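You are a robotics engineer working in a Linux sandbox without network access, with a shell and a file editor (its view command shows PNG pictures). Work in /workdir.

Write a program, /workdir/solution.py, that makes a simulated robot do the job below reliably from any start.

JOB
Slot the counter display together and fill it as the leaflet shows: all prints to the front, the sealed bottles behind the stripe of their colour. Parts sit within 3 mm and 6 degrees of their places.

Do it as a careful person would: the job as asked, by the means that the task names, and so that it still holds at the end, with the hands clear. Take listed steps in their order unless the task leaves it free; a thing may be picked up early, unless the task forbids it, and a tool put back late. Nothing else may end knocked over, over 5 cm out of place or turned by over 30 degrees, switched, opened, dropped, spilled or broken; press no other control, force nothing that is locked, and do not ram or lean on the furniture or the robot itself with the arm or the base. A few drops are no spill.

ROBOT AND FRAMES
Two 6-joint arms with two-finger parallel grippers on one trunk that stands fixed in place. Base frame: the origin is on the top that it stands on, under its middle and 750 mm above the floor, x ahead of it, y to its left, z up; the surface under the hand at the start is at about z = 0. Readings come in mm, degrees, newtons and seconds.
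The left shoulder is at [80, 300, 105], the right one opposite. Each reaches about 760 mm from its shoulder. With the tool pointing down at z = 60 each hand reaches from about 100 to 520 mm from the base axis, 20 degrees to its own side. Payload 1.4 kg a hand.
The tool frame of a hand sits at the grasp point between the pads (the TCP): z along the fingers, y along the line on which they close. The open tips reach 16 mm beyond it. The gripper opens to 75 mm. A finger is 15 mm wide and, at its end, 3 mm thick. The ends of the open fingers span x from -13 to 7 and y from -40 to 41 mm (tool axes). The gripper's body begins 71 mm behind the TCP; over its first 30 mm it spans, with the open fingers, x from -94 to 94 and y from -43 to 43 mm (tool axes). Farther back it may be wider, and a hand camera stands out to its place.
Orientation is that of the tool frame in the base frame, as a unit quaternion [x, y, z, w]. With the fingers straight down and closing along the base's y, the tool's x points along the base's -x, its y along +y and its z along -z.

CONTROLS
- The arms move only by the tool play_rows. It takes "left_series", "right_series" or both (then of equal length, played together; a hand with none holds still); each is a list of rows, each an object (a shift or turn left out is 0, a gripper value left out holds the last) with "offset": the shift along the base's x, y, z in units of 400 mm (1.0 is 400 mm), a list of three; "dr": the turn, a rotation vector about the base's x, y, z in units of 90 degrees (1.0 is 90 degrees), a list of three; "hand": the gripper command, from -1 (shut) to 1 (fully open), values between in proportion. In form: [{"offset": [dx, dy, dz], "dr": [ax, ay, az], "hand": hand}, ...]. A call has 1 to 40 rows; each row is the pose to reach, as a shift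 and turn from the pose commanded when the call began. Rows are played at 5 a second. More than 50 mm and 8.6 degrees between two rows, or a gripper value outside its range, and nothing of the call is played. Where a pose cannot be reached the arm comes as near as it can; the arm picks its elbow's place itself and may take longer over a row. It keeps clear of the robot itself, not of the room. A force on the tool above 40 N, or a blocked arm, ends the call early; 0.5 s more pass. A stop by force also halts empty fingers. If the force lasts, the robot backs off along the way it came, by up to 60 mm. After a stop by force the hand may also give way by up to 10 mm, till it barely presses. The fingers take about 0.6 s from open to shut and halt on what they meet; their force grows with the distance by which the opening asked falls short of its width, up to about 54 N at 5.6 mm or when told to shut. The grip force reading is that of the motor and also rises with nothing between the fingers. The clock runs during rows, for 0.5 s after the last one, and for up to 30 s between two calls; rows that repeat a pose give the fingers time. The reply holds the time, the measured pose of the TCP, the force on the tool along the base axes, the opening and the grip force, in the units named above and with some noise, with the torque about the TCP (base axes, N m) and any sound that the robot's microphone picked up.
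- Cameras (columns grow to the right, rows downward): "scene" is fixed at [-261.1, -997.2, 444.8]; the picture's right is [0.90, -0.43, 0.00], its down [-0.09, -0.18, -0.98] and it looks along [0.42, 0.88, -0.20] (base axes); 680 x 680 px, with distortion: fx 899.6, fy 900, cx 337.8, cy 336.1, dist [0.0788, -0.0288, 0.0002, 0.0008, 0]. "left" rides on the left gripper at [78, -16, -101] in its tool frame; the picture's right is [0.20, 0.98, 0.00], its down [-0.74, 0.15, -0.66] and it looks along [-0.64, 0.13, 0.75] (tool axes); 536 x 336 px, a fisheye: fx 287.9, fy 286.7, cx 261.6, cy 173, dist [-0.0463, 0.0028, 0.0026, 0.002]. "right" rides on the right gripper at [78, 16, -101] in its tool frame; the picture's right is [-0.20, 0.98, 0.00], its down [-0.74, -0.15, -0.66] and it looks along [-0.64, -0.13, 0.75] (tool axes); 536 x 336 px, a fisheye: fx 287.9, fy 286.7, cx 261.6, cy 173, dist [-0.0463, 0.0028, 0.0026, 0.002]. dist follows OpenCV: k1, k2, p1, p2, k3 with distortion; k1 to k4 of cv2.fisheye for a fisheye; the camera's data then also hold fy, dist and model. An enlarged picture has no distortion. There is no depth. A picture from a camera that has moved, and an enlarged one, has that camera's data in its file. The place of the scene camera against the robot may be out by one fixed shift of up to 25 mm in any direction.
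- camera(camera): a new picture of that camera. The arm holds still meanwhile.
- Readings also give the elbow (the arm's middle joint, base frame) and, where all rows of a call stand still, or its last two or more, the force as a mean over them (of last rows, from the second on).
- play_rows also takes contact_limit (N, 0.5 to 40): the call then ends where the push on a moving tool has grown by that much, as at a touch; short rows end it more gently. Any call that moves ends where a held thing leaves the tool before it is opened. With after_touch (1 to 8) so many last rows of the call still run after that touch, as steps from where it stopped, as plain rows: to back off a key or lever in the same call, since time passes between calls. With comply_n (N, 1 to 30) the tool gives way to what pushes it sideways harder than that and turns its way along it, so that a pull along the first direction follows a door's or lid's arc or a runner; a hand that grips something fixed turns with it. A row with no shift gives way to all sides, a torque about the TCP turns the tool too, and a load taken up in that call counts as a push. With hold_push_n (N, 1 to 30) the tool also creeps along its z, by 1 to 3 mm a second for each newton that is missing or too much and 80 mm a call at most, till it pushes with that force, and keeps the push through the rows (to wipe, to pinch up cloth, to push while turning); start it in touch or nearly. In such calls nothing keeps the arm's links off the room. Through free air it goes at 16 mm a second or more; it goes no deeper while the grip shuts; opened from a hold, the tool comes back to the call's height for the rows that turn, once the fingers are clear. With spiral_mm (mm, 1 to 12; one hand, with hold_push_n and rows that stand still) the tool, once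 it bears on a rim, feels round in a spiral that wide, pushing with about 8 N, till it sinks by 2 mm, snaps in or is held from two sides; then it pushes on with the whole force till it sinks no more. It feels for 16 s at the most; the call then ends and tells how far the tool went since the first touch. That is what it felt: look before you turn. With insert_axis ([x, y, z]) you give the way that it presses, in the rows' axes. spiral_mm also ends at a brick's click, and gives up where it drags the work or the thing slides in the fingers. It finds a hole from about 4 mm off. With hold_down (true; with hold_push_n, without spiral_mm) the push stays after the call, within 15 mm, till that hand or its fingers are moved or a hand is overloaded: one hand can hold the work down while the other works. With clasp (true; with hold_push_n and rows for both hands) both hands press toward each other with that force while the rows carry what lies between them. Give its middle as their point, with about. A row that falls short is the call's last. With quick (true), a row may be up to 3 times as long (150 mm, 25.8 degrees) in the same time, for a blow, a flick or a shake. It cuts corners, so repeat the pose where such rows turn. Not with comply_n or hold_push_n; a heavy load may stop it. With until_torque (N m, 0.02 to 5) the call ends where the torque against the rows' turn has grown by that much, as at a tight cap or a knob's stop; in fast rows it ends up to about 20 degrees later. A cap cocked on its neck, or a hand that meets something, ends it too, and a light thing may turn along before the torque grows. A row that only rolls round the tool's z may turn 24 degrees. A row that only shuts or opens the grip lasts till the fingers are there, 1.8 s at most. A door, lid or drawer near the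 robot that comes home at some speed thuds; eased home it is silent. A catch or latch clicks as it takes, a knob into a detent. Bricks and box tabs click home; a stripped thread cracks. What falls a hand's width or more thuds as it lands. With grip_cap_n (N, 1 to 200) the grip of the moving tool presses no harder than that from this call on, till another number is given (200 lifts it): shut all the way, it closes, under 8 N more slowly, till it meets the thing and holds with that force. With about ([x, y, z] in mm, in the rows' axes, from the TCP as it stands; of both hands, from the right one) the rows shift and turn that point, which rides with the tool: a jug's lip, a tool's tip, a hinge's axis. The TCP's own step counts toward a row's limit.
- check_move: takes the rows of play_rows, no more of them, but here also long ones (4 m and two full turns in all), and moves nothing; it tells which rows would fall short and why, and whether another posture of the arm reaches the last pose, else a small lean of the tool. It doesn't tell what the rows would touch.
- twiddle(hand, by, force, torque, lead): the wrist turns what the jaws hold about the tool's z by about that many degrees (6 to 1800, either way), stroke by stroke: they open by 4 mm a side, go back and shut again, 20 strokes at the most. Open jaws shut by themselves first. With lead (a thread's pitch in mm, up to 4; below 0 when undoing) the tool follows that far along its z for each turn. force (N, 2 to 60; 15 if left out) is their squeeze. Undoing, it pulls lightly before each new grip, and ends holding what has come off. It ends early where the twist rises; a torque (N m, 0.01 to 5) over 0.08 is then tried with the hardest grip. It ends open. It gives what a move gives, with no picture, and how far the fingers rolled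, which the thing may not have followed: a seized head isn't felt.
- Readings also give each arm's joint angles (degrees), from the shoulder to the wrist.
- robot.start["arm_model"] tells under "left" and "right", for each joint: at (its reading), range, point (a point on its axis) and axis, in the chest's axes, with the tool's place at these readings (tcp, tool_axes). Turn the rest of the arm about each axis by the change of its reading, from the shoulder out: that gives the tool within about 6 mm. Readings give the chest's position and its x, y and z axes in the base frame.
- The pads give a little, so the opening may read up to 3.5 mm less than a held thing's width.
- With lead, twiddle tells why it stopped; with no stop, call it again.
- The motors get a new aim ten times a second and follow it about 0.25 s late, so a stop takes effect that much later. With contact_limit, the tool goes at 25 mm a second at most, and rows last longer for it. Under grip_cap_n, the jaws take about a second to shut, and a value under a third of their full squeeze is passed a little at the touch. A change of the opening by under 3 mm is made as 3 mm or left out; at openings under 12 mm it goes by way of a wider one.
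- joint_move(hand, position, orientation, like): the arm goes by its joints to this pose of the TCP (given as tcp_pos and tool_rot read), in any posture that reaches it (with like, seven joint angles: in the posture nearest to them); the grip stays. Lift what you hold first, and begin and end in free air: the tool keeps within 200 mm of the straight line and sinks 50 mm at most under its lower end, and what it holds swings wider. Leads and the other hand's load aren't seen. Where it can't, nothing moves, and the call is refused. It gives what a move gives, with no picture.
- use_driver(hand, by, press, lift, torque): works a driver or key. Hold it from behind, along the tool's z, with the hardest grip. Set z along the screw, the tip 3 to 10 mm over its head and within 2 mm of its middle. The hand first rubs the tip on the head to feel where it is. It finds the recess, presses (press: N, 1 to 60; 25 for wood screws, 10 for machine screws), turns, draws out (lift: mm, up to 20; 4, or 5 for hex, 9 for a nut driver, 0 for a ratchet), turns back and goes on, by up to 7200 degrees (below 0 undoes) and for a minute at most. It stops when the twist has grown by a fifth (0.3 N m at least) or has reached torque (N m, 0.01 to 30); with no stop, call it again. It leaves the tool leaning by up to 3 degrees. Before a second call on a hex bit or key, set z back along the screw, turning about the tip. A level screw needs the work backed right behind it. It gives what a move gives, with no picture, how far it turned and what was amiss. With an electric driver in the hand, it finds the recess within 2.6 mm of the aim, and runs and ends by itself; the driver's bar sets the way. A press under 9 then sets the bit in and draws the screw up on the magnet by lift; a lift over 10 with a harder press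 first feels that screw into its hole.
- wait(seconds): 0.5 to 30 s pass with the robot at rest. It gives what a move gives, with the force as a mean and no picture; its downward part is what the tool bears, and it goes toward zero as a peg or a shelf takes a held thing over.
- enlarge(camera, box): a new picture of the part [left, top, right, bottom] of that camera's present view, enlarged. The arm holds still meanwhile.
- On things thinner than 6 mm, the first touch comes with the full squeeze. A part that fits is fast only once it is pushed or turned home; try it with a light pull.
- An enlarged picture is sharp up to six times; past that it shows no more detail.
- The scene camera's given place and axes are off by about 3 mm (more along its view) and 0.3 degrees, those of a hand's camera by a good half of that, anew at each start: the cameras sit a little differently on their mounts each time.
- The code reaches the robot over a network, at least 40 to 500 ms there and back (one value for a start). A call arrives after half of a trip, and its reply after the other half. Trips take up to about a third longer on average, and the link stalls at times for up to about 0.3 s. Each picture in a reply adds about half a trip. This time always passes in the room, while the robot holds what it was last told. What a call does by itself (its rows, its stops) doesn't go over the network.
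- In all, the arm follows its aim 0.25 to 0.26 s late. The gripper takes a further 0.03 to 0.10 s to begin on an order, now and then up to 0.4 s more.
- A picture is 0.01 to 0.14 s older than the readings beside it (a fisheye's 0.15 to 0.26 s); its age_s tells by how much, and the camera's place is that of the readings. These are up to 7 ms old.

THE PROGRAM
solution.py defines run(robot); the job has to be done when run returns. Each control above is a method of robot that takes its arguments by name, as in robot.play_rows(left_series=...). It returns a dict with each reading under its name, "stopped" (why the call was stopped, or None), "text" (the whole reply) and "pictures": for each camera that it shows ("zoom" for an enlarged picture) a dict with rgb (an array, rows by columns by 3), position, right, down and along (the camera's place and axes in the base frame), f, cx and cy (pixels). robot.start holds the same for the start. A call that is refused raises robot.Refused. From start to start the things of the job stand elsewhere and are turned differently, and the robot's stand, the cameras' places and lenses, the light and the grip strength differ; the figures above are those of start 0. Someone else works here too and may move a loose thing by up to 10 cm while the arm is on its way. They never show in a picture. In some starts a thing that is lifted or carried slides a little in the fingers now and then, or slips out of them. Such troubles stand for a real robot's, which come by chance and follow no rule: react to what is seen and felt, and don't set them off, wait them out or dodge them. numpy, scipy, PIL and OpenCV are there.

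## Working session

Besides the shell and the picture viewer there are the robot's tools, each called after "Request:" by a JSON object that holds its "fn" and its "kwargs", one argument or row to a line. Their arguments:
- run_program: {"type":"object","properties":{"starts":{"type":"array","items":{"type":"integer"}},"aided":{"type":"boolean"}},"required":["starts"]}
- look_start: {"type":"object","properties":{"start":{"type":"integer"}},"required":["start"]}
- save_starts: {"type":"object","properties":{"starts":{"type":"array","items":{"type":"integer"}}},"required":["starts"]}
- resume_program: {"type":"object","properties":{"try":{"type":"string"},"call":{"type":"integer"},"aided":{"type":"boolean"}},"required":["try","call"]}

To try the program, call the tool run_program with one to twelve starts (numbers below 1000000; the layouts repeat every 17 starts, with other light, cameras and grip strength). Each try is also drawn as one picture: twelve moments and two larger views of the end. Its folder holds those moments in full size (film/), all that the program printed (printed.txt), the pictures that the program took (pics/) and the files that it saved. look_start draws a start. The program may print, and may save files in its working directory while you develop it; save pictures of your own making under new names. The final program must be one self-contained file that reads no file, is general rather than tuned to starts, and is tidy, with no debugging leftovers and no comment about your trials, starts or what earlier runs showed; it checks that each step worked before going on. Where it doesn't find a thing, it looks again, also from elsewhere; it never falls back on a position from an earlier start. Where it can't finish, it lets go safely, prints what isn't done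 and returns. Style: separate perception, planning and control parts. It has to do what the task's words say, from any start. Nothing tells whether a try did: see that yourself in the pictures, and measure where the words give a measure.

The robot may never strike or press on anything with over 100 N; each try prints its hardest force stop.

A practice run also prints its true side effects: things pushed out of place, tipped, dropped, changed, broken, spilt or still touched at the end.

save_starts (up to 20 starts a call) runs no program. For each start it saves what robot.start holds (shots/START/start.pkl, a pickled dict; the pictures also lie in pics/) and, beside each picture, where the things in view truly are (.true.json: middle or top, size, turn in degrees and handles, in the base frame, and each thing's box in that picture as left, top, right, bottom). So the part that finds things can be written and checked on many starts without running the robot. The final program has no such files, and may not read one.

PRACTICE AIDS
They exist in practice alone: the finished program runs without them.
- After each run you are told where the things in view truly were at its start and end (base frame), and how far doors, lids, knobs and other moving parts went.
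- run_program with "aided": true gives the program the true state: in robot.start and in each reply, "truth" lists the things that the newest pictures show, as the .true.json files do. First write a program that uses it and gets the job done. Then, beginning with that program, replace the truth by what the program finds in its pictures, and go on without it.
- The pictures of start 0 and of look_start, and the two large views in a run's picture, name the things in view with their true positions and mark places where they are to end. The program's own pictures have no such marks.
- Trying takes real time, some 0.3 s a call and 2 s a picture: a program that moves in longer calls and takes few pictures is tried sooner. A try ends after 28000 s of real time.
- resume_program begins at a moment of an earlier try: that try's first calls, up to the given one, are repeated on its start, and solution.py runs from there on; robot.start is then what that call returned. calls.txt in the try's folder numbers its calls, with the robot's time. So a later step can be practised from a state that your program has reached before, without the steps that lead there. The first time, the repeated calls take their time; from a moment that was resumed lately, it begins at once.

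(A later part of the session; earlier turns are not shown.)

```bash
cd /workdir; sed -n '/STEP 11/,$p' runs/021_start4/trace.txt | grep -E "fit|STEP|FIND|search|TROUB|at \[" | cut -c1-200 | tail -42; grep -B12 -A12 "TROUBLE 431" runs/021_start0/trace.txt | cut -c1-200; grep calibrated runs/021_start*/trace.txt | cut -c1-220
```

```text
  fit 403 base [301.7 284.3  -0.1   0.2   0.4   0.7] base 0.58 lsb 0.08 rsb 0.78 ld 0.79 lsd 0.48 rsd 0.24 fb 0.74 rb 0.67
    at [ 0.  -0.5 61.7  0.  -0.2 61.7] rot [-0.1  0.   0.4] hand [  1.8  -1.  114.4   1.  -19.1  -0.2] F [ 2.1 -0.3  2.5]
  fit 406 base [300.9 284.2  -0.3  -0.1   0.5   0.7] base 0.73 lsb 0.15 rsb 0.81 ld 0.62 lsd 0.49 rsd 0.21 fb 0.79 rb 0.67
    at [-0.   0.9 45.7 -0.   1.  45.7] rot [ 0.3 -0.   0.2] hand [  1.9  -1.  114.3   1.  -19.2  -0.2] F [-0.3 -0.4 -4.4]
  fit 408 base [302.3 283.3  -0.2  -0.1   0.1   0.6] base 0.76 lsb 0.08 rsb 0.84 ld 0.60 lsd 0.50 rsd 0.20 fb 0.85 rb 0.66
    at [ 0.5  1.7 32.7  0.5  2.  32.8] rot [ 0.1 -0.1  0.4] hand [  1.9  -1.  114.2   1.  -19.2  -0.2] F [ 1.6 -2.   1.1]
  fit 410 base [303.6 284.4   0.2  -0.    0.1   0.7] base 0.91 lsb 0.00 rsb 0.71 ld 0.81 lsd 0.60 rsd 0.43 fb 0.91 rb 0.58
    at [ 1.6 -1.4 -4.4  1.6 -1.2 -4.1] rot [-0.2 -0.5  0.3] hand [  2.   -1.1 114.2   1.  -19.2  -0.2] F [ 3.3 -1.2  0.8]
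  fit 414 base [301.6 284.   -0.4   0.    0.2   0.6] base 0.85 lsb 0.46 rsb 0.78 ld 0.75 lsd 0.29 rsd 0.26 fb 0.74 rb 0.22 lb 0.55 mb 0.58
STEP 12 fill the front middle cell call 414 t 500.2
  fit 416 mint bottle [467.  457.9   1.9   0.1  -0.1   0. ] mb 0.75
  fit 418 mint bottle [464.  459.9   3.1  -0.2  -0.   97.5] mb 0.64
  fit 420 mint bottle [464.7 460.7   3.4  -0.2   0.1  97. ] mb 0.58
  fit 427 base [299.2 282.9  -0.4  -0.1   0.2   0.5] base 0.00 lsb 0.89 rsb 0.67 ld 0.60 lsd 0.36 rsd 0.23 fb 0.00 mb 0.58
    at [ -2.3   1.2 109.6  -2.5   2.3 113.4] rot [ 0.6 -5.5  1.7] hand [ -0.6   0.5 114.6  -3.  -18.1 -20.4] F [ 0.4 -1.7  0. ]
  fit 428 base [298.7 282.8  -0.   -0.1   0.3   0.4] base 0.00 lsb 0.89 rsb 0.86 ld 0.57 lsd 0.38 rsd 0.21 fb 0.00 mb 0.60
    at [ -2.    1.  109.2  -2.2   2.2 113. ] rot [ 0.7 -5.7  1.8] hand [ -0.5   0.6 114.6  -3.  -18.1 -20.4] F [ 0.4 -1.7  0. ]
  TROUBLE 428 Moved('the base is not where it was')
    search [310. 424.   0.   0.   0.  -4.] 0.42
  fit 430 base [313.4 425.3  -5.3   1.4  -4.3  -2.1] base 0.26 lsb 0.03 rsb 0.50 ld 0.24 lsd 0.00 rsd 0.25 fb 0.03 rb 0.00 rb 0.00 lb 0.01 mb 0.00
  FIND base False [298.7 282.8  -0.   -0.1   0.3   0.4]
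    search [308. 284.   0.   0.   0.   0.] 0.49
  fit 432 base [301.4 282.7   0.9  -0.4  -0.2   0.4] base 0.80 lsb 0.00 rsb 0.74 ld 0.70 lsd 0.52 rsd 0.00 fb 0.00 rb 0.47 rb 0.42 lb 0.53 mb 0.50
  FIND base True [301.4 282.7   0.9  -0.4  -0.2   0.4]
STEP 12 fill the front middle cell call 432 t 533.8
  fit 434 base [299.7 282.9  -1.2  -0.4  -0.2   0.3] base 0.00 lsb 0.89 rsb 0.85 ld 0.45 lsd 0.31 rsd 0.21 fb 0.00 mb 0.33
    at [ -8.7   2.  110.   -8.8   1.7 112.3] rot [ 0.2 -3.3 -0.4] hand [ -0.6  -1.3 114.7  -1.8 -20.  -19. ] F [-0.7  0.  -1.4]
  fit 435 base [299.7 283.   -1.1  -0.4  -0.    0.2] base 0.00 lsb 0.91 rsb 0.87 ld 0.43 lsd 0.42 rsd 0.15 fb 0.00 mb 0.56
    at [ -9.1   1.8 109.5  -9.1   1.9 111.8] rot [ 0.2 -3.4  0.1] hand [ -0.7  -1.3 114.7  -1.9 -20.  -19.5] F [-0.7  0.  -1.4]
  TROUBLE 435 Moved('the base is not where it was')
    search [312. 426.   0.   0.   0.  -4.] 0.42
  fit 437 base [313.5 428.2 -11.3   1.1  -4.7  -2.6] base 0.24 lsb 0.08 rsb 0.46 ld 0.32 lsd 0.00 rsd 0.16 fb 0.02 rb 0.00 rb 0.03 lb 0.00 mb 0.04
  FIND base False [299.7 283.   -1.1  -0.4  -0.    0.2]
    search [310. 286.   0.   0.   0.  -2.] 0.49
  fit 439 base [302.3 283.1   0.1  -0.4  -0.1  -0. ] base 0.71 lsb 0.00 rsb 0.79 ld 0.55 lsd 0.55 rsd 0.04 fb 0.00 rb 0.37 rb 0.62 lb 0.54 mb 0.46
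  FIND base True [302.3 283.1   0.1  -0.4  -0.1  -0. ]
STEP 12 fill the front middle cell call 439 t 559.3
  fit 441 base [300.6 283.   -1.1  -0.5  -0.    0.1] base 0.00 lsb 0.88 rsb 0.84 ld 0.38 lsd 0.22 rsd 0.07 fb 0.00 mb 0.46
    at [ -3.    3.1 111.3  -3.1   2.7 113.5] rot [ 0.5 -3.3 -0.5] hand [ -0.2  -1.5 114.7  -1.6 -20.  -18.6] F [-0.3  0.1  1.3]
  fit 442 base [300.4 283.   -1.1  -0.5   0.1   0.1] base 0.00 lsb 0.90 rsb 0.85 ld 0.46 lsd 0.14 rsd 0.09 fb 0.00 mb 0.48
    at [ -3.2   3.  111.2  -3.3   2.7 113.5] rot [ 0.6 -3.3 -0.5] hand [ -0.3  -1.6 114.7  -1.6 -20.1 -18.6] F [-0.3  0.1  1.3]
  TROUBLE 442 Moved('the base is not where it was')
  move 424 l [404. 503. 120.] miss [ 0.6  1.2  2.3  0.2 -0.3  0.3] dq [-0.1  0.  -0.5  0.2  0.1  0.1] sag [ 0.  -0.1 -0.2 -0.1  0.   0.1]
  move 425 l [404. 503. 120.] miss [ 0.3  1.   1.9  0.1 -0.3  0.3] dq [-0.1 -0.  -0.4  0.2  0.1  0.1] sag [ 0.1 -0.1  0.1 -0.2 -0.   0.1]
  move 426 l [404. 503. 118.] miss [ 0.5  0.8  0.2  0.1 -0.2  0.2] dq [-0.   0.  -0.1 -0.1  0.1  0.1] sag [ 0.1 -0.1  0.3 -0.3 -0.1 -0. ]
  grip 427 l 18.7 [-1.2 -1.6  0.3]
  move 428 l [404. 502. 139.] miss [-0.2 -0.3 -3.7 -0.1  0.3 -0. ] dq [ 0.   0.1  0.6 -0.4  0.   0. ] sag [ 0.1 -0.1  0.3 -0.3 -0.1 -0. ]
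  move 429 l [254. 284. 243.] miss [-14.5  -1.7  -3.7  -0.6  -5.5  -0.4] dq [ 0.7  0.1  0.4  0.3 -0.   0.4] sag [ 0.1 -0.1  0.3 -0.3 -0.1 -0. ]
  fit 430 base [292.9 241.1   0.5  -0.2  -0.4  -0.3] base 0.10 lsb 0.83 rsb 0.66 ld 0.28 lsd 0.33 rsd 0.00 fb 0.00 lb 0.71
    print 0.5 doubt 0.32 yaw -0.2
    at [ -3.   -3.9 107.1  -3.2  -3.9 110.7] rot [-0.6 -5.3  0.1] hand [ -0.9  -0.2 114.1   0.  -18.3  -0.4] F [0.3 1.8 2.2]
  fit 431 base [293.  241.1   0.5  -0.3  -0.4  -0.3] base 0.10 lsb 0.83 rsb 0.71 ld 0.21 lsd 0.34 rsd 0.35 fb 0.00 lb 0.71
    print 0.0 doubt 0.32 yaw -0.2
    at [ -3.1  -4.3 107.2  -3.3  -4.2 110.8] rot [-0.5 -5.2  0.1] hand [ -1.   -0.2 114.1   0.  -18.4  -0.4] F [0.3 1.8 2.2]
  TROUBLE 431 Moved('the base is not where it was')
  move 432 l [274. 224. 173.] miss [-16.    8.7   2.9  -0.5  -3.1  -0.8] dq [ 0.1  0.5 -0.4  2.2  0.9 -0.8] sag [ 0.1 -0.1  0.3 -0.3 -0.1 -0. ]
    search [334. 396.   0.   0.   0. -34.] 0.38
  fit 433 base [329.9 389.2  -0.1  -4.   -1.4 -33.5] base 0.15 lsb 0.49 rsb 0.10 ld 0.04 lsd 0.00 rsd 0.00 fb 0.00 mb 0.00 rb 0.00 mb 0.00 lb 0.00 rb 0.00
  FIND base False [293.  241.1   0.5  -0.3  -0.4  -0.3]
  move 434 l [287.  91. 213.] miss [-2.5  1.3 -2.2 -1.  -0.6 -0.1] dq [-0.   0.2  0.3 -0.1 -0.3 -0.1] sag [ 0.1 -0.1  0.3 -0.3 -0.1 -0. ]
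    search [308. 244.   0.   0.   0. -10.] 0.40
  fit 435 base [294.8 238.3   1.    0.1  -0.   -1.3] base 0.75 lsb 0.79 rsb 0.80 ld 0.61 lsd 0.00 rsd 0.00 fb 0.00 mb 0.32 rb 0.50 mb 0.28 lb 0.24 rb 0.34
  FIND base True [294.8 238.3   1.    0.1  -0.   -1.3]
STEP 13 fill the front left cell call 435 t 623.1
  move 436 l [258. 284. 243.] miss [-14.3   0.8  -3.8  -0.4  -5.4  -0.2] dq [0.2 0.4 0.2 0.5 0.1 0.1] sag [ 0.1 -0.1  0.3 -0.3 -0.1 -0. ]
  fit 437 base [294.8 240.2   1.2   0.1  -0.1  -1.2] base 0.43 lsb 0.55 rsb 0.69 ld 0.40 lsd 0.09 rsd 0.21 fb 0.00 lb 0.07
  best_of 437 lb 1 0.73 [-9.6  0.  -1.6 -0.2  6.2  0. ]
runs/021_start0/trace.txt:  calibrated [-0.   0.  -1.1 -3.5 -0.3 -1.8 -0.   0.1  0.  -0.1  1.3 -0.5 -0.1  0.1 -0.2 -0.2  0.   0.  -1. ] [293.2 238.9   0.    0.    0.   -0.1] [352.3  39.6   0.    0.    0.   -0.1]
runs/021_start0/trace.txt:  calibrated [-0.3  0.9 -0.6 -0.9  0.3 -0.6 -0.  -0.1  0.4  0.1  1.  -0.6 -2.6  0.   0.  -0.  -1.8 -3.2  0. ] [292.3 239.8  -0.1   0.3   0.1  -0. ] [352.3  39.6   0.    0.    0.   -0.1]
runs/021_start10/trace.txt:  calibrated [ 0.   0.7  0.   0.4  1.5 -0.7 -0.1  0.1  0.2 -0.2 -0.1  0.2  0.1  0.1 -0.1 -0.1  0.   0.  -0.6] [294.  237.1   0.    0.    0.   -0. ] [353.6  38.4   0.    0.    0.   -0.1]
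runs/021_start10/trace.txt:  calibrated [ -0.2  11.1  -2.9  -6.5   0.2  -0.4   0.2  -0.2   0.9  -0.5  -0.4   6.5  -4.4  -0.1   0.1   0.1   3.3 -18.6   5.7] [293.1 238.5  -0.5   0.3   0.1  -0.1] [353.6  38.4   0.    0.   
runs/021_start10/trace.txt:  calibrated [  0.6  18.8  -2.3  -8.5   0.2   0.6  -0.3  -0.7   0.4   0.5   1.7   3.3  -2.    0.    0.2   0.1   5.  -28.1   2.6] [293.1 238.5  -0.5   0.3   0.1  -0.1] [353.9  36.4   0.2  -0.1  
runs/021_start10/trace.txt:  calibrated [-0.1 -0.3  1.2  1.5 -0.1 -0.8 -0.   0.1  0.2  0.1 -0.1 -0.2 -0.6  0.   0.  -0.  -0.1 -4.1 -0.5] [293.1 238.5  -0.5   0.3   0.1  -0.1] [353.4  36.7   0.2  -0.2   0.1  -0.3]
runs/021_start11/trace.txt:  calibrated [ 0.   0.   0.8  2.5  0.3 -0.9 -0.   0.1  0.8 -0.3 -0.8 -0.6 -1.6  0.2 -0.1 -0.1 -0.   0.   1.6] [294.6 239.3   0.    0.    0.    0. ] [354.2  40.5   0.    0.    0.   -0.1]
runs/021_start11/trace.txt:  calibrated [ 0.  -0.6  0.2  0.9 -0.1  0.   0.1  0.2 -0.  -0.6  1.2 -0.5 -0.3  0.  -0.  -0.1 -2.3 -2.3 -4. ] [293.1 241.4  -1.    0.5   0.3   0. ] [354.2  40.5   0.    0.    0.   -0.1]
runs/021_start12/trace.txt:  calibrated [ 0.   0.  -0.5 -0.9  2.8  3.5  0.   0.1  0.4 -0.1 -0.4  0.  -0.8  0.   0.1  0.  -0.   0.   0.7] [294.  236.9   0.    0.    0.    0.9] [338.5  28.6   4.2  -2.4   1.8  -2.7]
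runs/021_start12/trace.txt:  calibrated [0. 0. 0. 0. 0. 0. 0. 0. 0. 0. 0. 0. 0. 0. 0. 0. 0. 0. 0.] [293.9 237.4  -0.6   0.2   0.    0.9] [338.5  28.6   4.2  -2.4   1.8  -2.7]
runs/021_start12/trace.txt:  calibrated [0. 0. 0. 0. 0. 0. 0. 0. 0. 0. 0. 0. 0. 0. 0. 0. 0. 0. 0.] [293.9 237.4  -0.6   0.2   0.    0.9] [338.5  28.    3.1  -2.2   1.7  -1. ]
runs/021_start12/trace.txt:  calibrated [0. 0. 0. 0. 0. 0. 0. 0. 0. 0. 0. 0. 0. 0. 0. 0. 0. 0. 0.] [293.9 237.4  -0.6   0.2   0.    0.9] [336.5  27.5   3.2  -2.    1.7  -1.6]
runs/021_start2/trace.txt:  calibrated [-0.   0.9 -0.3  0.2  0.1  0.4 -0.1  0.   0.1 -0.2  0.3  2.4  3.1  0.2 -0.  -0.   0.  -0.  -1. ] [294.4 288.9   0.    0.    0.   -0.1] [353.3  90.1   0.    0.    0.   -0.1]
runs/021_start2/trace.txt:  calibrated [ 0.1  0.5 -0.5 -1.2  1.  -1.9 -0.  -0.   0.2 -0.1 -0.1 -0.2 -0.5  0.   0.   0.   0.6 -1.8 -3.5] [294.  291.8  -0.4   0.4   0.1  -0.1] [353.3  90.1   0.    0.    0.   -0.1]
runs/021_start3/trace.txt:  calibrated [ 0.1  0.5  0.  -0.1  1.3 -3.1 -0.1  0.   0.4 -0.2 -0.4  1.9 -0.1  0.1 -0.1 -0.   0.  -0.  -0.3] [291.9 237.7   0.    0.    0.    0.3] [353.7  39.8   0.    0.    0.    0.2]
runs/021_start3/trace.txt:  calibrated [-0.4  1.  -0.5 -2.1 -1.3 -1.5 -0.   0.1  0.6 -0.3  0.5  0.3 -0.7 -0.1  0.1  0.1  1.  -2.1 -1.3] [292.  239.5  -0.4   0.4  -0.    0.4] [353.7  39.8   0.    0.    0.    0.2]
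runs/021_start4/trace.txt:  calibrated [-0.   0.4 -1.2 -0.4  2.4  2.6 -0.1 -0.1  0.1  0.  -0.2  1.1  0.3  0.2 -0.  -0.   0.   0.   3. ] [302.8 282.7   0.    0.    0.    0.7] [363.9  84.8   0.    0.    0.    0.7]
runs/021_start4/trace.txt:  calibrated [ 0.8  0.2 -0.6 -1.9  2.6 -2.7 -0.  -0.   0.1  0.1  0.7  0.4  0.5 -0.   0.  -0.  13.3 -5.2 -3.9] [302.7 284.3   0.    0.3  -0.1   0.7] [363.9  84.8   0.    0.    0.    0.7]
runs/021_start5/trace.txt:  calibrated [-0.  -0.2  0.2  0.1  1.7 -1.5 -0.   0.2  0.2 -0.2  0.4  0.4 -0.5  0.2 -0.1 -0.1 -0.  -0.   1.4] [294.8 238.9   0.    0.    0.    0.1] [355.1  40.1   0.    0.    0.    0.1]
runs/021_start5/trace.txt:  calibrated [-0.  -0.6  0.7  1.4  2.  -3.   0.1  0.1  0.3 -0.4  0.7  0.8  1.5 -0.1 -0.  -0.1 -3.  -1.8 -1.6] [294.4 240.3  -0.4   0.4   0.    0.1] [355.1  40.1   0.    0.    0.    0.1]
runs/021_start6/trace.txt:  calibrated [-0.   0.  -0.3  0.2  0.3 -3.   0.   0.1  0.4  0.   0.9  1.4  0.1  0.1 -0.1 -0.1  0.   0.   0.2] [293.3 238.1   0.    0.    0.    0.2] [353.3  39.6   0.    0.    0.    0. ]
runs/021_start6/trace.txt:  calibrated [ 0.3  0.4 -1.  -1.3  2.4  2.1 -0.  -0.   0.5 -0.4 -0.6  0.2  0.2 -0.1  0.   0.1  0.  -2.6 -2.8] [292.8 239.2   0.1   0.3  -0.    0.1] [353.3  39.6   0.    0.    0.    0. ]
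runs/021_start7/trace.txt:  calibrated [ 0.  -0.2 -1.2 -1.3  0.5  0.4 -0.   0.1  0.2 -0.2 -0.2  0.1 -1.7  0.2 -0.1 -0.1  0.  -0.   1.2] [294.  239.4   0.    0.    0.   -0.2] [352.6  40.1   0.    0.    0.   -0.2]
runs/021_start7/trace.txt:  calibrated [ 0.3  0.5 -0.4 -0.2  2.5  0.6  0.  -0.1  0.3 -0.2  0.8 -0.2 -0.1 -0.1 -0.  -0.1 -2.2 -3.5 -1.8] [293.2 240.   -0.6   0.3   0.   -0.2] [352.6  40.1   0.    0.    0.   -0.2]
runs/021_start8/trace.txt:  calibrated [-0.   0.4  0.1  1.1  0.1 -0.8 -0.1  0.4  0.1 -0.6 -0.3  4.4 -0.7  0.  -0.2 -0.1 -0.  -0.  -0. ] [294.3 239.1   0.    0.    0.   -0.3] [353.1  41.    0.    0.    0.   -0.3]
runs/021_start8/trace.txt:  calibrated [-0.8  0.6  0.2  0.8 -0.6  1.3  0.   0.1  0.3 -0.5 -0.1  1.3  1.  -0.1 -0.  -0.  -3.4 -1.  -3.3] [293.1 241.   -0.6   0.3   0.1  -0.2] [353.1  41.    0.    0.    0.   -0.3]
runs/021_start9/trace.txt:  calibrated [ 0.   0.3 -1.2 -2.7 -1.8 -2.  -0.   0.   0.   0.1  0.8  1.   1.6  0.1 -0.1 -0.1 -0.   0.  -0.7] [292.8 241.    0.    0.    0.   -0.7] [347.2  39.7   0.    0.    0.   -0.5]
runs/021_start9/trace.txt:  calibrated [-0.3  0.6 -0.6  0.2  0.6  0.8  0.  -0.1  0.2 -0.2 -0.3  2.1  2.2  0.1 -0.   0.  -4.8 -1.  -1. ] [292.1 241.6  -0.2   0.2   0.1  -0.6] [347.2  39.7   0.    0.    0.   -0.5]
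```

```bash
cd /workdir/dev; OMP_NUM_THREADS=1 python3 lib.py 021_start4 1.5 395 427 428 430 2>&1 | tail -3
```

```text
(no output)
```

View /workdir/v/a.png

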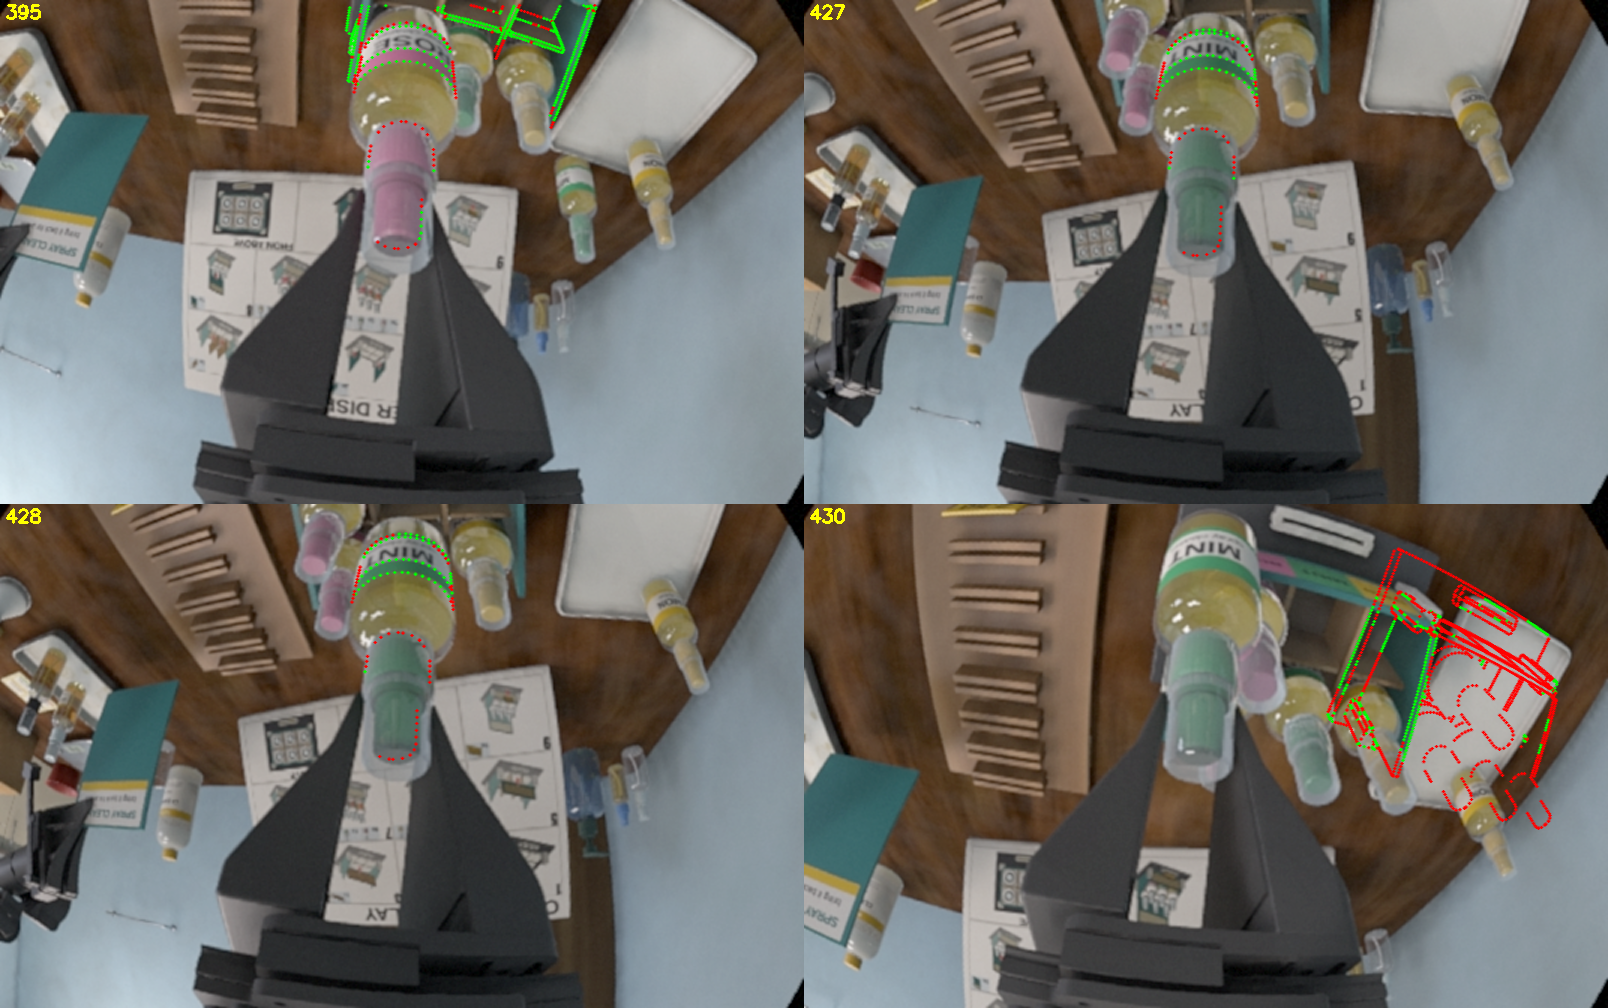

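```bash
cd /workdir; cat > dev/jumps.py <<'E'
# things that jumped in the plane at constant height: jumps.py RUNPREFIX
import sys,pickle,glob,numpy as np
for d in sorted(glob.glob('/workdir/runs/%s_start*'%sys.argv[1]),key=lambda d:int(d.split('start')[-1])):
    try: L=pickle.load(open(d+'/log.pkl','rb'))
    except Exception: continue
    seen={}; out=[]
    for name,n,kw,rep in L:
        if name=='fit' or 'truth' not in rep: continue
        for t in rep['truth']:
            if t.get('yaw') is None or 'centre' not in t: continue
            c=np.array(t['centre']); k=t['name']
            if not any(w in k for w in('sealed','base','board','divider','ticket','rack','tray')): continue
            low=('sealed' in k and c[2]<66 and t['tilt']==0) or any(w in k for w in ('base','rack','tray'))
            if not low: continue
            old=seen.setdefault(k,[])
            if all(np.linalg.norm(c-o)>6 for o in old):
                if len(old)>=(2 if 'sealed' in k else 1): out.append('%d %s %s was %s'%(n,k,c,[o.tolist() for o in old]))
                old.append(c)
    print(d.split('/')[-1],out[:4])
E
python3 dev/jumps.py 021; python3 dev/ev.py 021_start12 0 70 | cut -c1-200;  grep -vE "^  move" runs/021_start12/trace.txt | cut -c1-170 | head -50
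```

```text
021_start0 []
021_start2 []
021_start3 []
021_start4 ['448 sealed mint spray [456. 453.  60.] was [[266.0, 518.0, 64.0], [457.0, 459.0, 60.0]]']
021_start5 []
021_start6 []
021_start7 []
021_start8 []
021_start9 []
021_start10 []
021_start11 []
021_start12 []
25 play open 9.7 | tsb7 475,59,100 y-90 t3
28 play open 9.7 | tsb7 475,71,100 y-90 t3
30 play open 9.7 | tsb7 469,71,101 y-90 t1
31 play open 9.7 | tsb7 475,71,100 y-90 t3
STEP 0 find the base and the rack call 0 t 0.0
    search [288. 232.   0.   0.   0.  -2.] 0.92
  fit 4 base [288.2 231.4  -2.3  -2.5   1.8  -2.7] base 0.82
  FIND base True [288.2 231.4  -2.3  -2.5   1.8  -2.7]
    search [342.  28.   0.   0.   0.   0.] 0.60
  fit 4 rack [338.5  28.6   4.2  -2.4   1.8  -2.7] rack 0.40 lsb 0.82 rsb 0.66 ld 0.63 lsd 0.74 rsd 0.66 fb 0.86 sign 0.72 pt 0.00
  FIND rack True [338.5  28.6   4.2  -2.4   1.8  -2.7]
  fit 4 base [288.2 231.4  -2.3  -2.6   1.8  -2.7] base 0.82
  fit 4 rack [345.   28.5   4.8  -1.4  -0.2  -2.5] rack 0.41 lsb 0.82 rsb 0.65 ld 0.63 lsd 0.74 rsd 0.65 fb 0.86 sign 0.72 pt 0.00
  fit 6 base [295.8 233.9   1.4   0.1  -0.2  -3.2] base 0.28
  fit 6 rack [338.6  31.4  12.   -1.5   3.   -4.5] rack 0.35 lsb 0.06 rsb 0.04 ld 0.17 lsd 0.28 rsd 0.15 fb 0.12 sign 0.38 pt 0.02
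  fit 8 base [300.1 233.4  -0.1  -0.1   0.1  -2.7] base 0.86
  fit 8 rack [343.   43.6  21.8  -1.4   5.2  -3.6] rack 0.38 lsb 0.00 rsb 0.40 ld 0.00 lsd 0.00 rsd 0.45 fb 0.00 sign 0.36 pt 0.19
  fit 10 base [297.4 238.    1.    0.6  -0.4  -0.1] base 0.90
  fit 10 rack [338.4  29.3  12.3  -1.5   5.3  -4.6] rack 0.07 lsb 0.05 rsb 0.25 ld 0.17 lsd 0.00 rsd 0.00 fb 0.22 sign 0.35 pt 0.00
  fit 12 base [294.1 237.7  -1.    0.3  -0.    1. ] base 0.78
  fit 12 rack [336.9  32.2   5.1  -1.7   1.8  -3.3] rack 0.20 lsb 0.15 rsb 0.11 ld 0.26 lsd 0.17 rsd 0.15 fb 0.11 sign 0.39 pt 0.00
  calibrated [ 0.   0.  -0.5 -0.9  2.8  3.5  0.   0.1  0.4 -0.1 -0.4  0.  -0.8  0.   0.1  0.  -0.   0.   0.7] [294.  236.9   0.    0.    0.    0.9] [338.5  28.6   4.2  -2
  fit 13 base [293.9 237.4  -0.6   0.2   0.    0.9] base 0.79
STEP 1 take up the sign call 13 t 30.1
  fit 16 base [298.7 249.9  -6.8  -6.9   3.    0.8] base 0.30
  fit 16 rack [337.5  21.4  12.1  -2.3   2.8  -2.2] rack 0.14 lsb 0.06 rsb 0.02 ld 0.16 lsd 0.03 rsd 0.08 fb 0.10 sign 0.05 pt 0.44
  fit 18 base [280.3 228.5  17.1   2.6   5.6   0.6] base 0.24
  fit 18 rack [336.9  28.8 -16.1   3.8   7.1  -3.8] rack 0.18 lsb 0.07 rsb 0.00 ld 0.08 lsd 0.11 rsd 0.07 fb 0.44 sign 0.12 pt 0.21
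  fit 20 base [293.7 241.7   1.1   2.5   2.9   2.8] base 0.17
  fit 20 rack [343.7  28.9   3.7  -1.3  -1.7  -0.7] rack 0.19 lsb 0.08 rsb 0.13 ld 0.07 lsd 0.12 rsd 0.15 fb 0.20 sign 0.19 pt 0.15
  fit 22 base [297.7 228.5   5.9   2.8   0.4   0.2] base 0.26
  fit 22 rack [341.6  32.5   3.3  -3.1   3.3   0.5] rack 0.13 lsb 0.02 rsb 0.01 ld 0.13 lsd 0.10 rsd 0.25 fb 0.02 sign 0.59 pt 0.21
  calibrated [0. 0. 0. 0. 0. 0. 0. 0. 0. 0. 0. 0. 0. 0. 0. 0. 0. 0. 0.] [293.9 237.4  -0.6   0.2   0.    0.9] [338.5  28.6   4.2  -2.4   1.8  -2.7]
  fit 24 rack [342.7  27.1   3.   -2.2   1.7  -1.2] rack 0.00 lsb 0.04 rsb 0.01 ld 0.00 lsd 0.00 rsd 0.00 fb 0.00 sign 0.35 pt 0.00
  fit 27 rack [338.5  28.    3.1  -2.2   1.7  -1. ] rack 0.00 lsb 0.00 rsb 0.00 ld 0.00 lsd 0.00 rsd 0.00 fb 0.00 sign 0.29 pt 0.00
  grip 30 r 0.0 [5.7 0.9 1. ]
  TROUBLE 32 Trouble('the fingers missed it')
STEP 1 take up the sign call 32 t 61.5
  fit 35 base [298.7 247.5  -6.   -7.2   2.9   1.1] base 0.31
  fit 35 rack [338.5  25.    6.8  -1.3   2.1  -2.3] rack 0.17 lsb 0.16 rsb 0.04 ld 0.14 lsd 0.11 rsd 0.08 fb 0.06 sign 0.02 pt 0.46
  fit 37 base [279.2 225.8  20.6   1.8   4.6   0.2] base 0.23
  fit 37 rack [339.8  30.1 -15.5   4.1   2.3  -3.9] rack 0.14 lsb 0.01 rsb 0.00 ld 0.05 lsd 0.11 rsd 0.05 fb 0.40 sign 0.00 pt 0.11
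  fit 39 base [291.1 228.8   7.   -0.4   1.3   0.2] base 0.25
  fit 39 rack [343.7  28.6  -3.9  -1.9   2.3  -1.3] rack 0.15 lsb 0.07 rsb 0.10 ld 0.07 lsd 0.30 rsd 0.29 fb 0.09 sign 0.10 pt 0.14
  fit 41 base [298.1 241.1   8.3  -2.3   1.1   3.1] base 0.20
  fit 41 rack [335.   41.3  -1.7  -0.3   1.8  -4. ] rack 0.17 lsb 0.00 rsb 0.10 ld 0.17 lsd 0.12 rsd 0.21 fb 0.03 sign 0.37 pt 0.26
  calibrated [0. 0. 0. 0. 0. 0. 0. 0. 0. 0. 0. 0. 0. 0. 0. 0. 0. 0. 0.] [293.9 237.4  -0.6   0.2   0.    0.9] [338.5  28.    3.1  -2.2   1.7  -1. ]
  fit 43 rack [339.8  27.8   3.8  -2.2   1.6  -1.6] rack 0.00 lsb 0.05 rsb 0.00 ld 0.00 lsd 0.00 rsd 0.00 fb 0.00 sign 0.33 pt 0.00
  fit 46 rack [336.5  27.5   3.2  -2.    1.7  -1.6] rack 0.00 lsb 0.00 rsb 0.00 ld 0.00 lsd 0.00 rsd 0.00 fb 0.00 sign 0.30 pt 0.00
  grip 48 r 0.0 [ 4.7 -0.2  0. ]
  TROUBLE 50 Trouble('the fingers missed it')
STEP 1 take up the sign call 50 t 90.5
  fit 53 base [297.4 249.1  -1.2  -2.   -0.4   4.4] base 0.19
  fit 53 rack [335.9  29.4   2.1  -3.8   3.4   0.8] rack 0.17 lsb 0.09 rsb 0.13 ld 0.09 lsd 0.07 rsd 0.06 fb 0.06 sign 0.02 pt 0.04
```

```bash
cd /workdir; grep -E "STEP|GATE|TROUBLE" runs/021_start7/trace.txt | tr '\n' ';' | cut -c1-1000; echo; python3 dev/ev.py 021_start7 130 400 | cut -c1-200 | awk 'NR<45 || NR%6==0' | head -75
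```

```text
STEP 0 find the base and the rack call 0 t 0.0;STEP 1 take up the sign call 13 t 32.9;STEP 2 fit the left side board call 33 t 71.3;  GATE lsb 40 calls 5;STEP 3 fit the right side board call 58 t 107.4;  TROUBLE 291 Trouble('it does not enter its slot');STEP 3 fit the right side board call 291 t 367.2;  GATE rsb 40 calls 6;STEP 4 fit the long divider call 313 t 393.9;  GATE ld 8 calls 9;STEP 5 fit the left short divider call 344 t 437.4;  GATE lsd 50 calls 5;  GATE lsd 25 calls 6;  GATE lsd 8 calls 6;  TROUBLE 386 Trouble('it does not sit in its place');STEP 5 fit the left short divider call 386 t 493.4;  GATE lsd 50 calls 5;  GATE lsd 25 calls 10;  GATE lsd 8 calls 4;STEP 6 fit the right short divider call 428 t 548.0;  GATE rsd 50 calls 6;  GATE rsd 25 calls 7;  GATE rsd 8 calls 6;STEP 7 fit the front board call 468 t 604.4;  GATE fb 40 calls 9;STEP 8 fill the back right cell call 503 t 654.9;  GATE rb 72 calls 8;  GATE rb 42 calls 5;STEP 9 fill the back middle cell call 544 t 719.3;

130 play open 3.0 | ssb6 299,170,95 y0 t1
136 play open 3.0 | ssb6 299,171,94 y0 t1
138 play open 3.0 | ssb6 300,170,95 y0 t1
151 play open 3.0 | ssb6 300,170,95 y0 t0
154 play open 3.0 | ssb6 300,170,95 y0 t1
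158 play open 3.0 | ssb6 299,170,94 y0 t1
160 play open 3.0 | ssb6 300,169,95 y0 t1
169 play open 3.0 | ssb6 300,169,95 y0 t0
170 play open 3.0 | ssb6 300,169,95 y0 t1
172 play open 3.0 | ssb6 300,169,95 y0 t0
173 play open 3.0 | ssb6 299,170,95 y0 t1
178 play open 3.0 | ssb6 300,170,95 y0 t1
180 play open 3.0 | ssb6 299,170,94 y0 t1
182 play open 3.0 | ssb6 300,169,95 y0 t1
198 play open 3.0 | ssb6 300,170,95 y0 t1
202 play open 3.0 | ssb6 299,170,94 y0 t2
204 play open 3.0 | ssb6 300,169,95 y0 t1
205 play open 3.0 | ssb6 300,170,95 y0 t1
213 play open 3.0 | ssb6 299,170,95 y0 t1
216 play open 3.0 | ssb6 299,169,95 y0 t1
220 play open 3.0 | ssb6 299,170,95 y0 t1
224 play open 3.0 | ssb6 299,170,94 y0 t2
226 play open 3.0 | ssb6 300,169,95 y0 t1
227 play open 3.0 | ssb6 300,170,95 y0 t1
230 play open 3.0 | ssb6 299,170,95 y0 t1
246 play open 3.0 | ssb6 298,171,94 y0 t2
248 play open 3.0 | ssb6 299,170,95 y0 t1
254 play open 3.0 | tsb7 474,-116,124 y-92 t2
257 play open 3.0 | ssb6 298,171,95 y0 t1
259 enla open None | ssb6 298,170,95 y0 t1
264 play open 3.0 | ssb6 297,171,95 y0 t1
268 play open 3.0 | ssb6 296,171,94 y0 t1
270 play open 3.0 | ssb6 297,171,95 y0 t1
290 play open 3.0 | ssb6 296,171,94 y0 t1
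292 play open 3.0 | ssb6 285,173,101 y0 t4
294 play open 3.0 | ssb6 285,173,96 y0 t4
295 play open 3.0 | ssb6 289,174,100 y0 t2
296 play open 3.0 | ssb6 294,172,104 y0 t1
298 play open 3.0 | ssb6 293,173,95 y0 t1
300 play open 3.0 | ssb6 295,172,95 y0 t1
302 play open 3.0 | ssb6 294,173,80 y0 t1
304 play open 3.0 | ssb6 294,172,55 y0 t1
311 play open 15.1 | ssb6 293,172,55 y0 t0
314 play open 24.0 | tsb7 473,-116,124 y-92 t2
328 play open 2.2 | ld3 293,241,52 y-70 t0
346 play open 24.0 | tsb7 473,-116,124 y-91 t2
361 play open 2.2 | sd2 293,263,90 y0 t0
371 play open 1.9 | sd2 295,263,47 y0 t1; ld3 295,241,37 y-90 t6
394 play open 2.2 | sd2 295,263,97 y0 t0; ld3 294,241,37 y-90 t3
```

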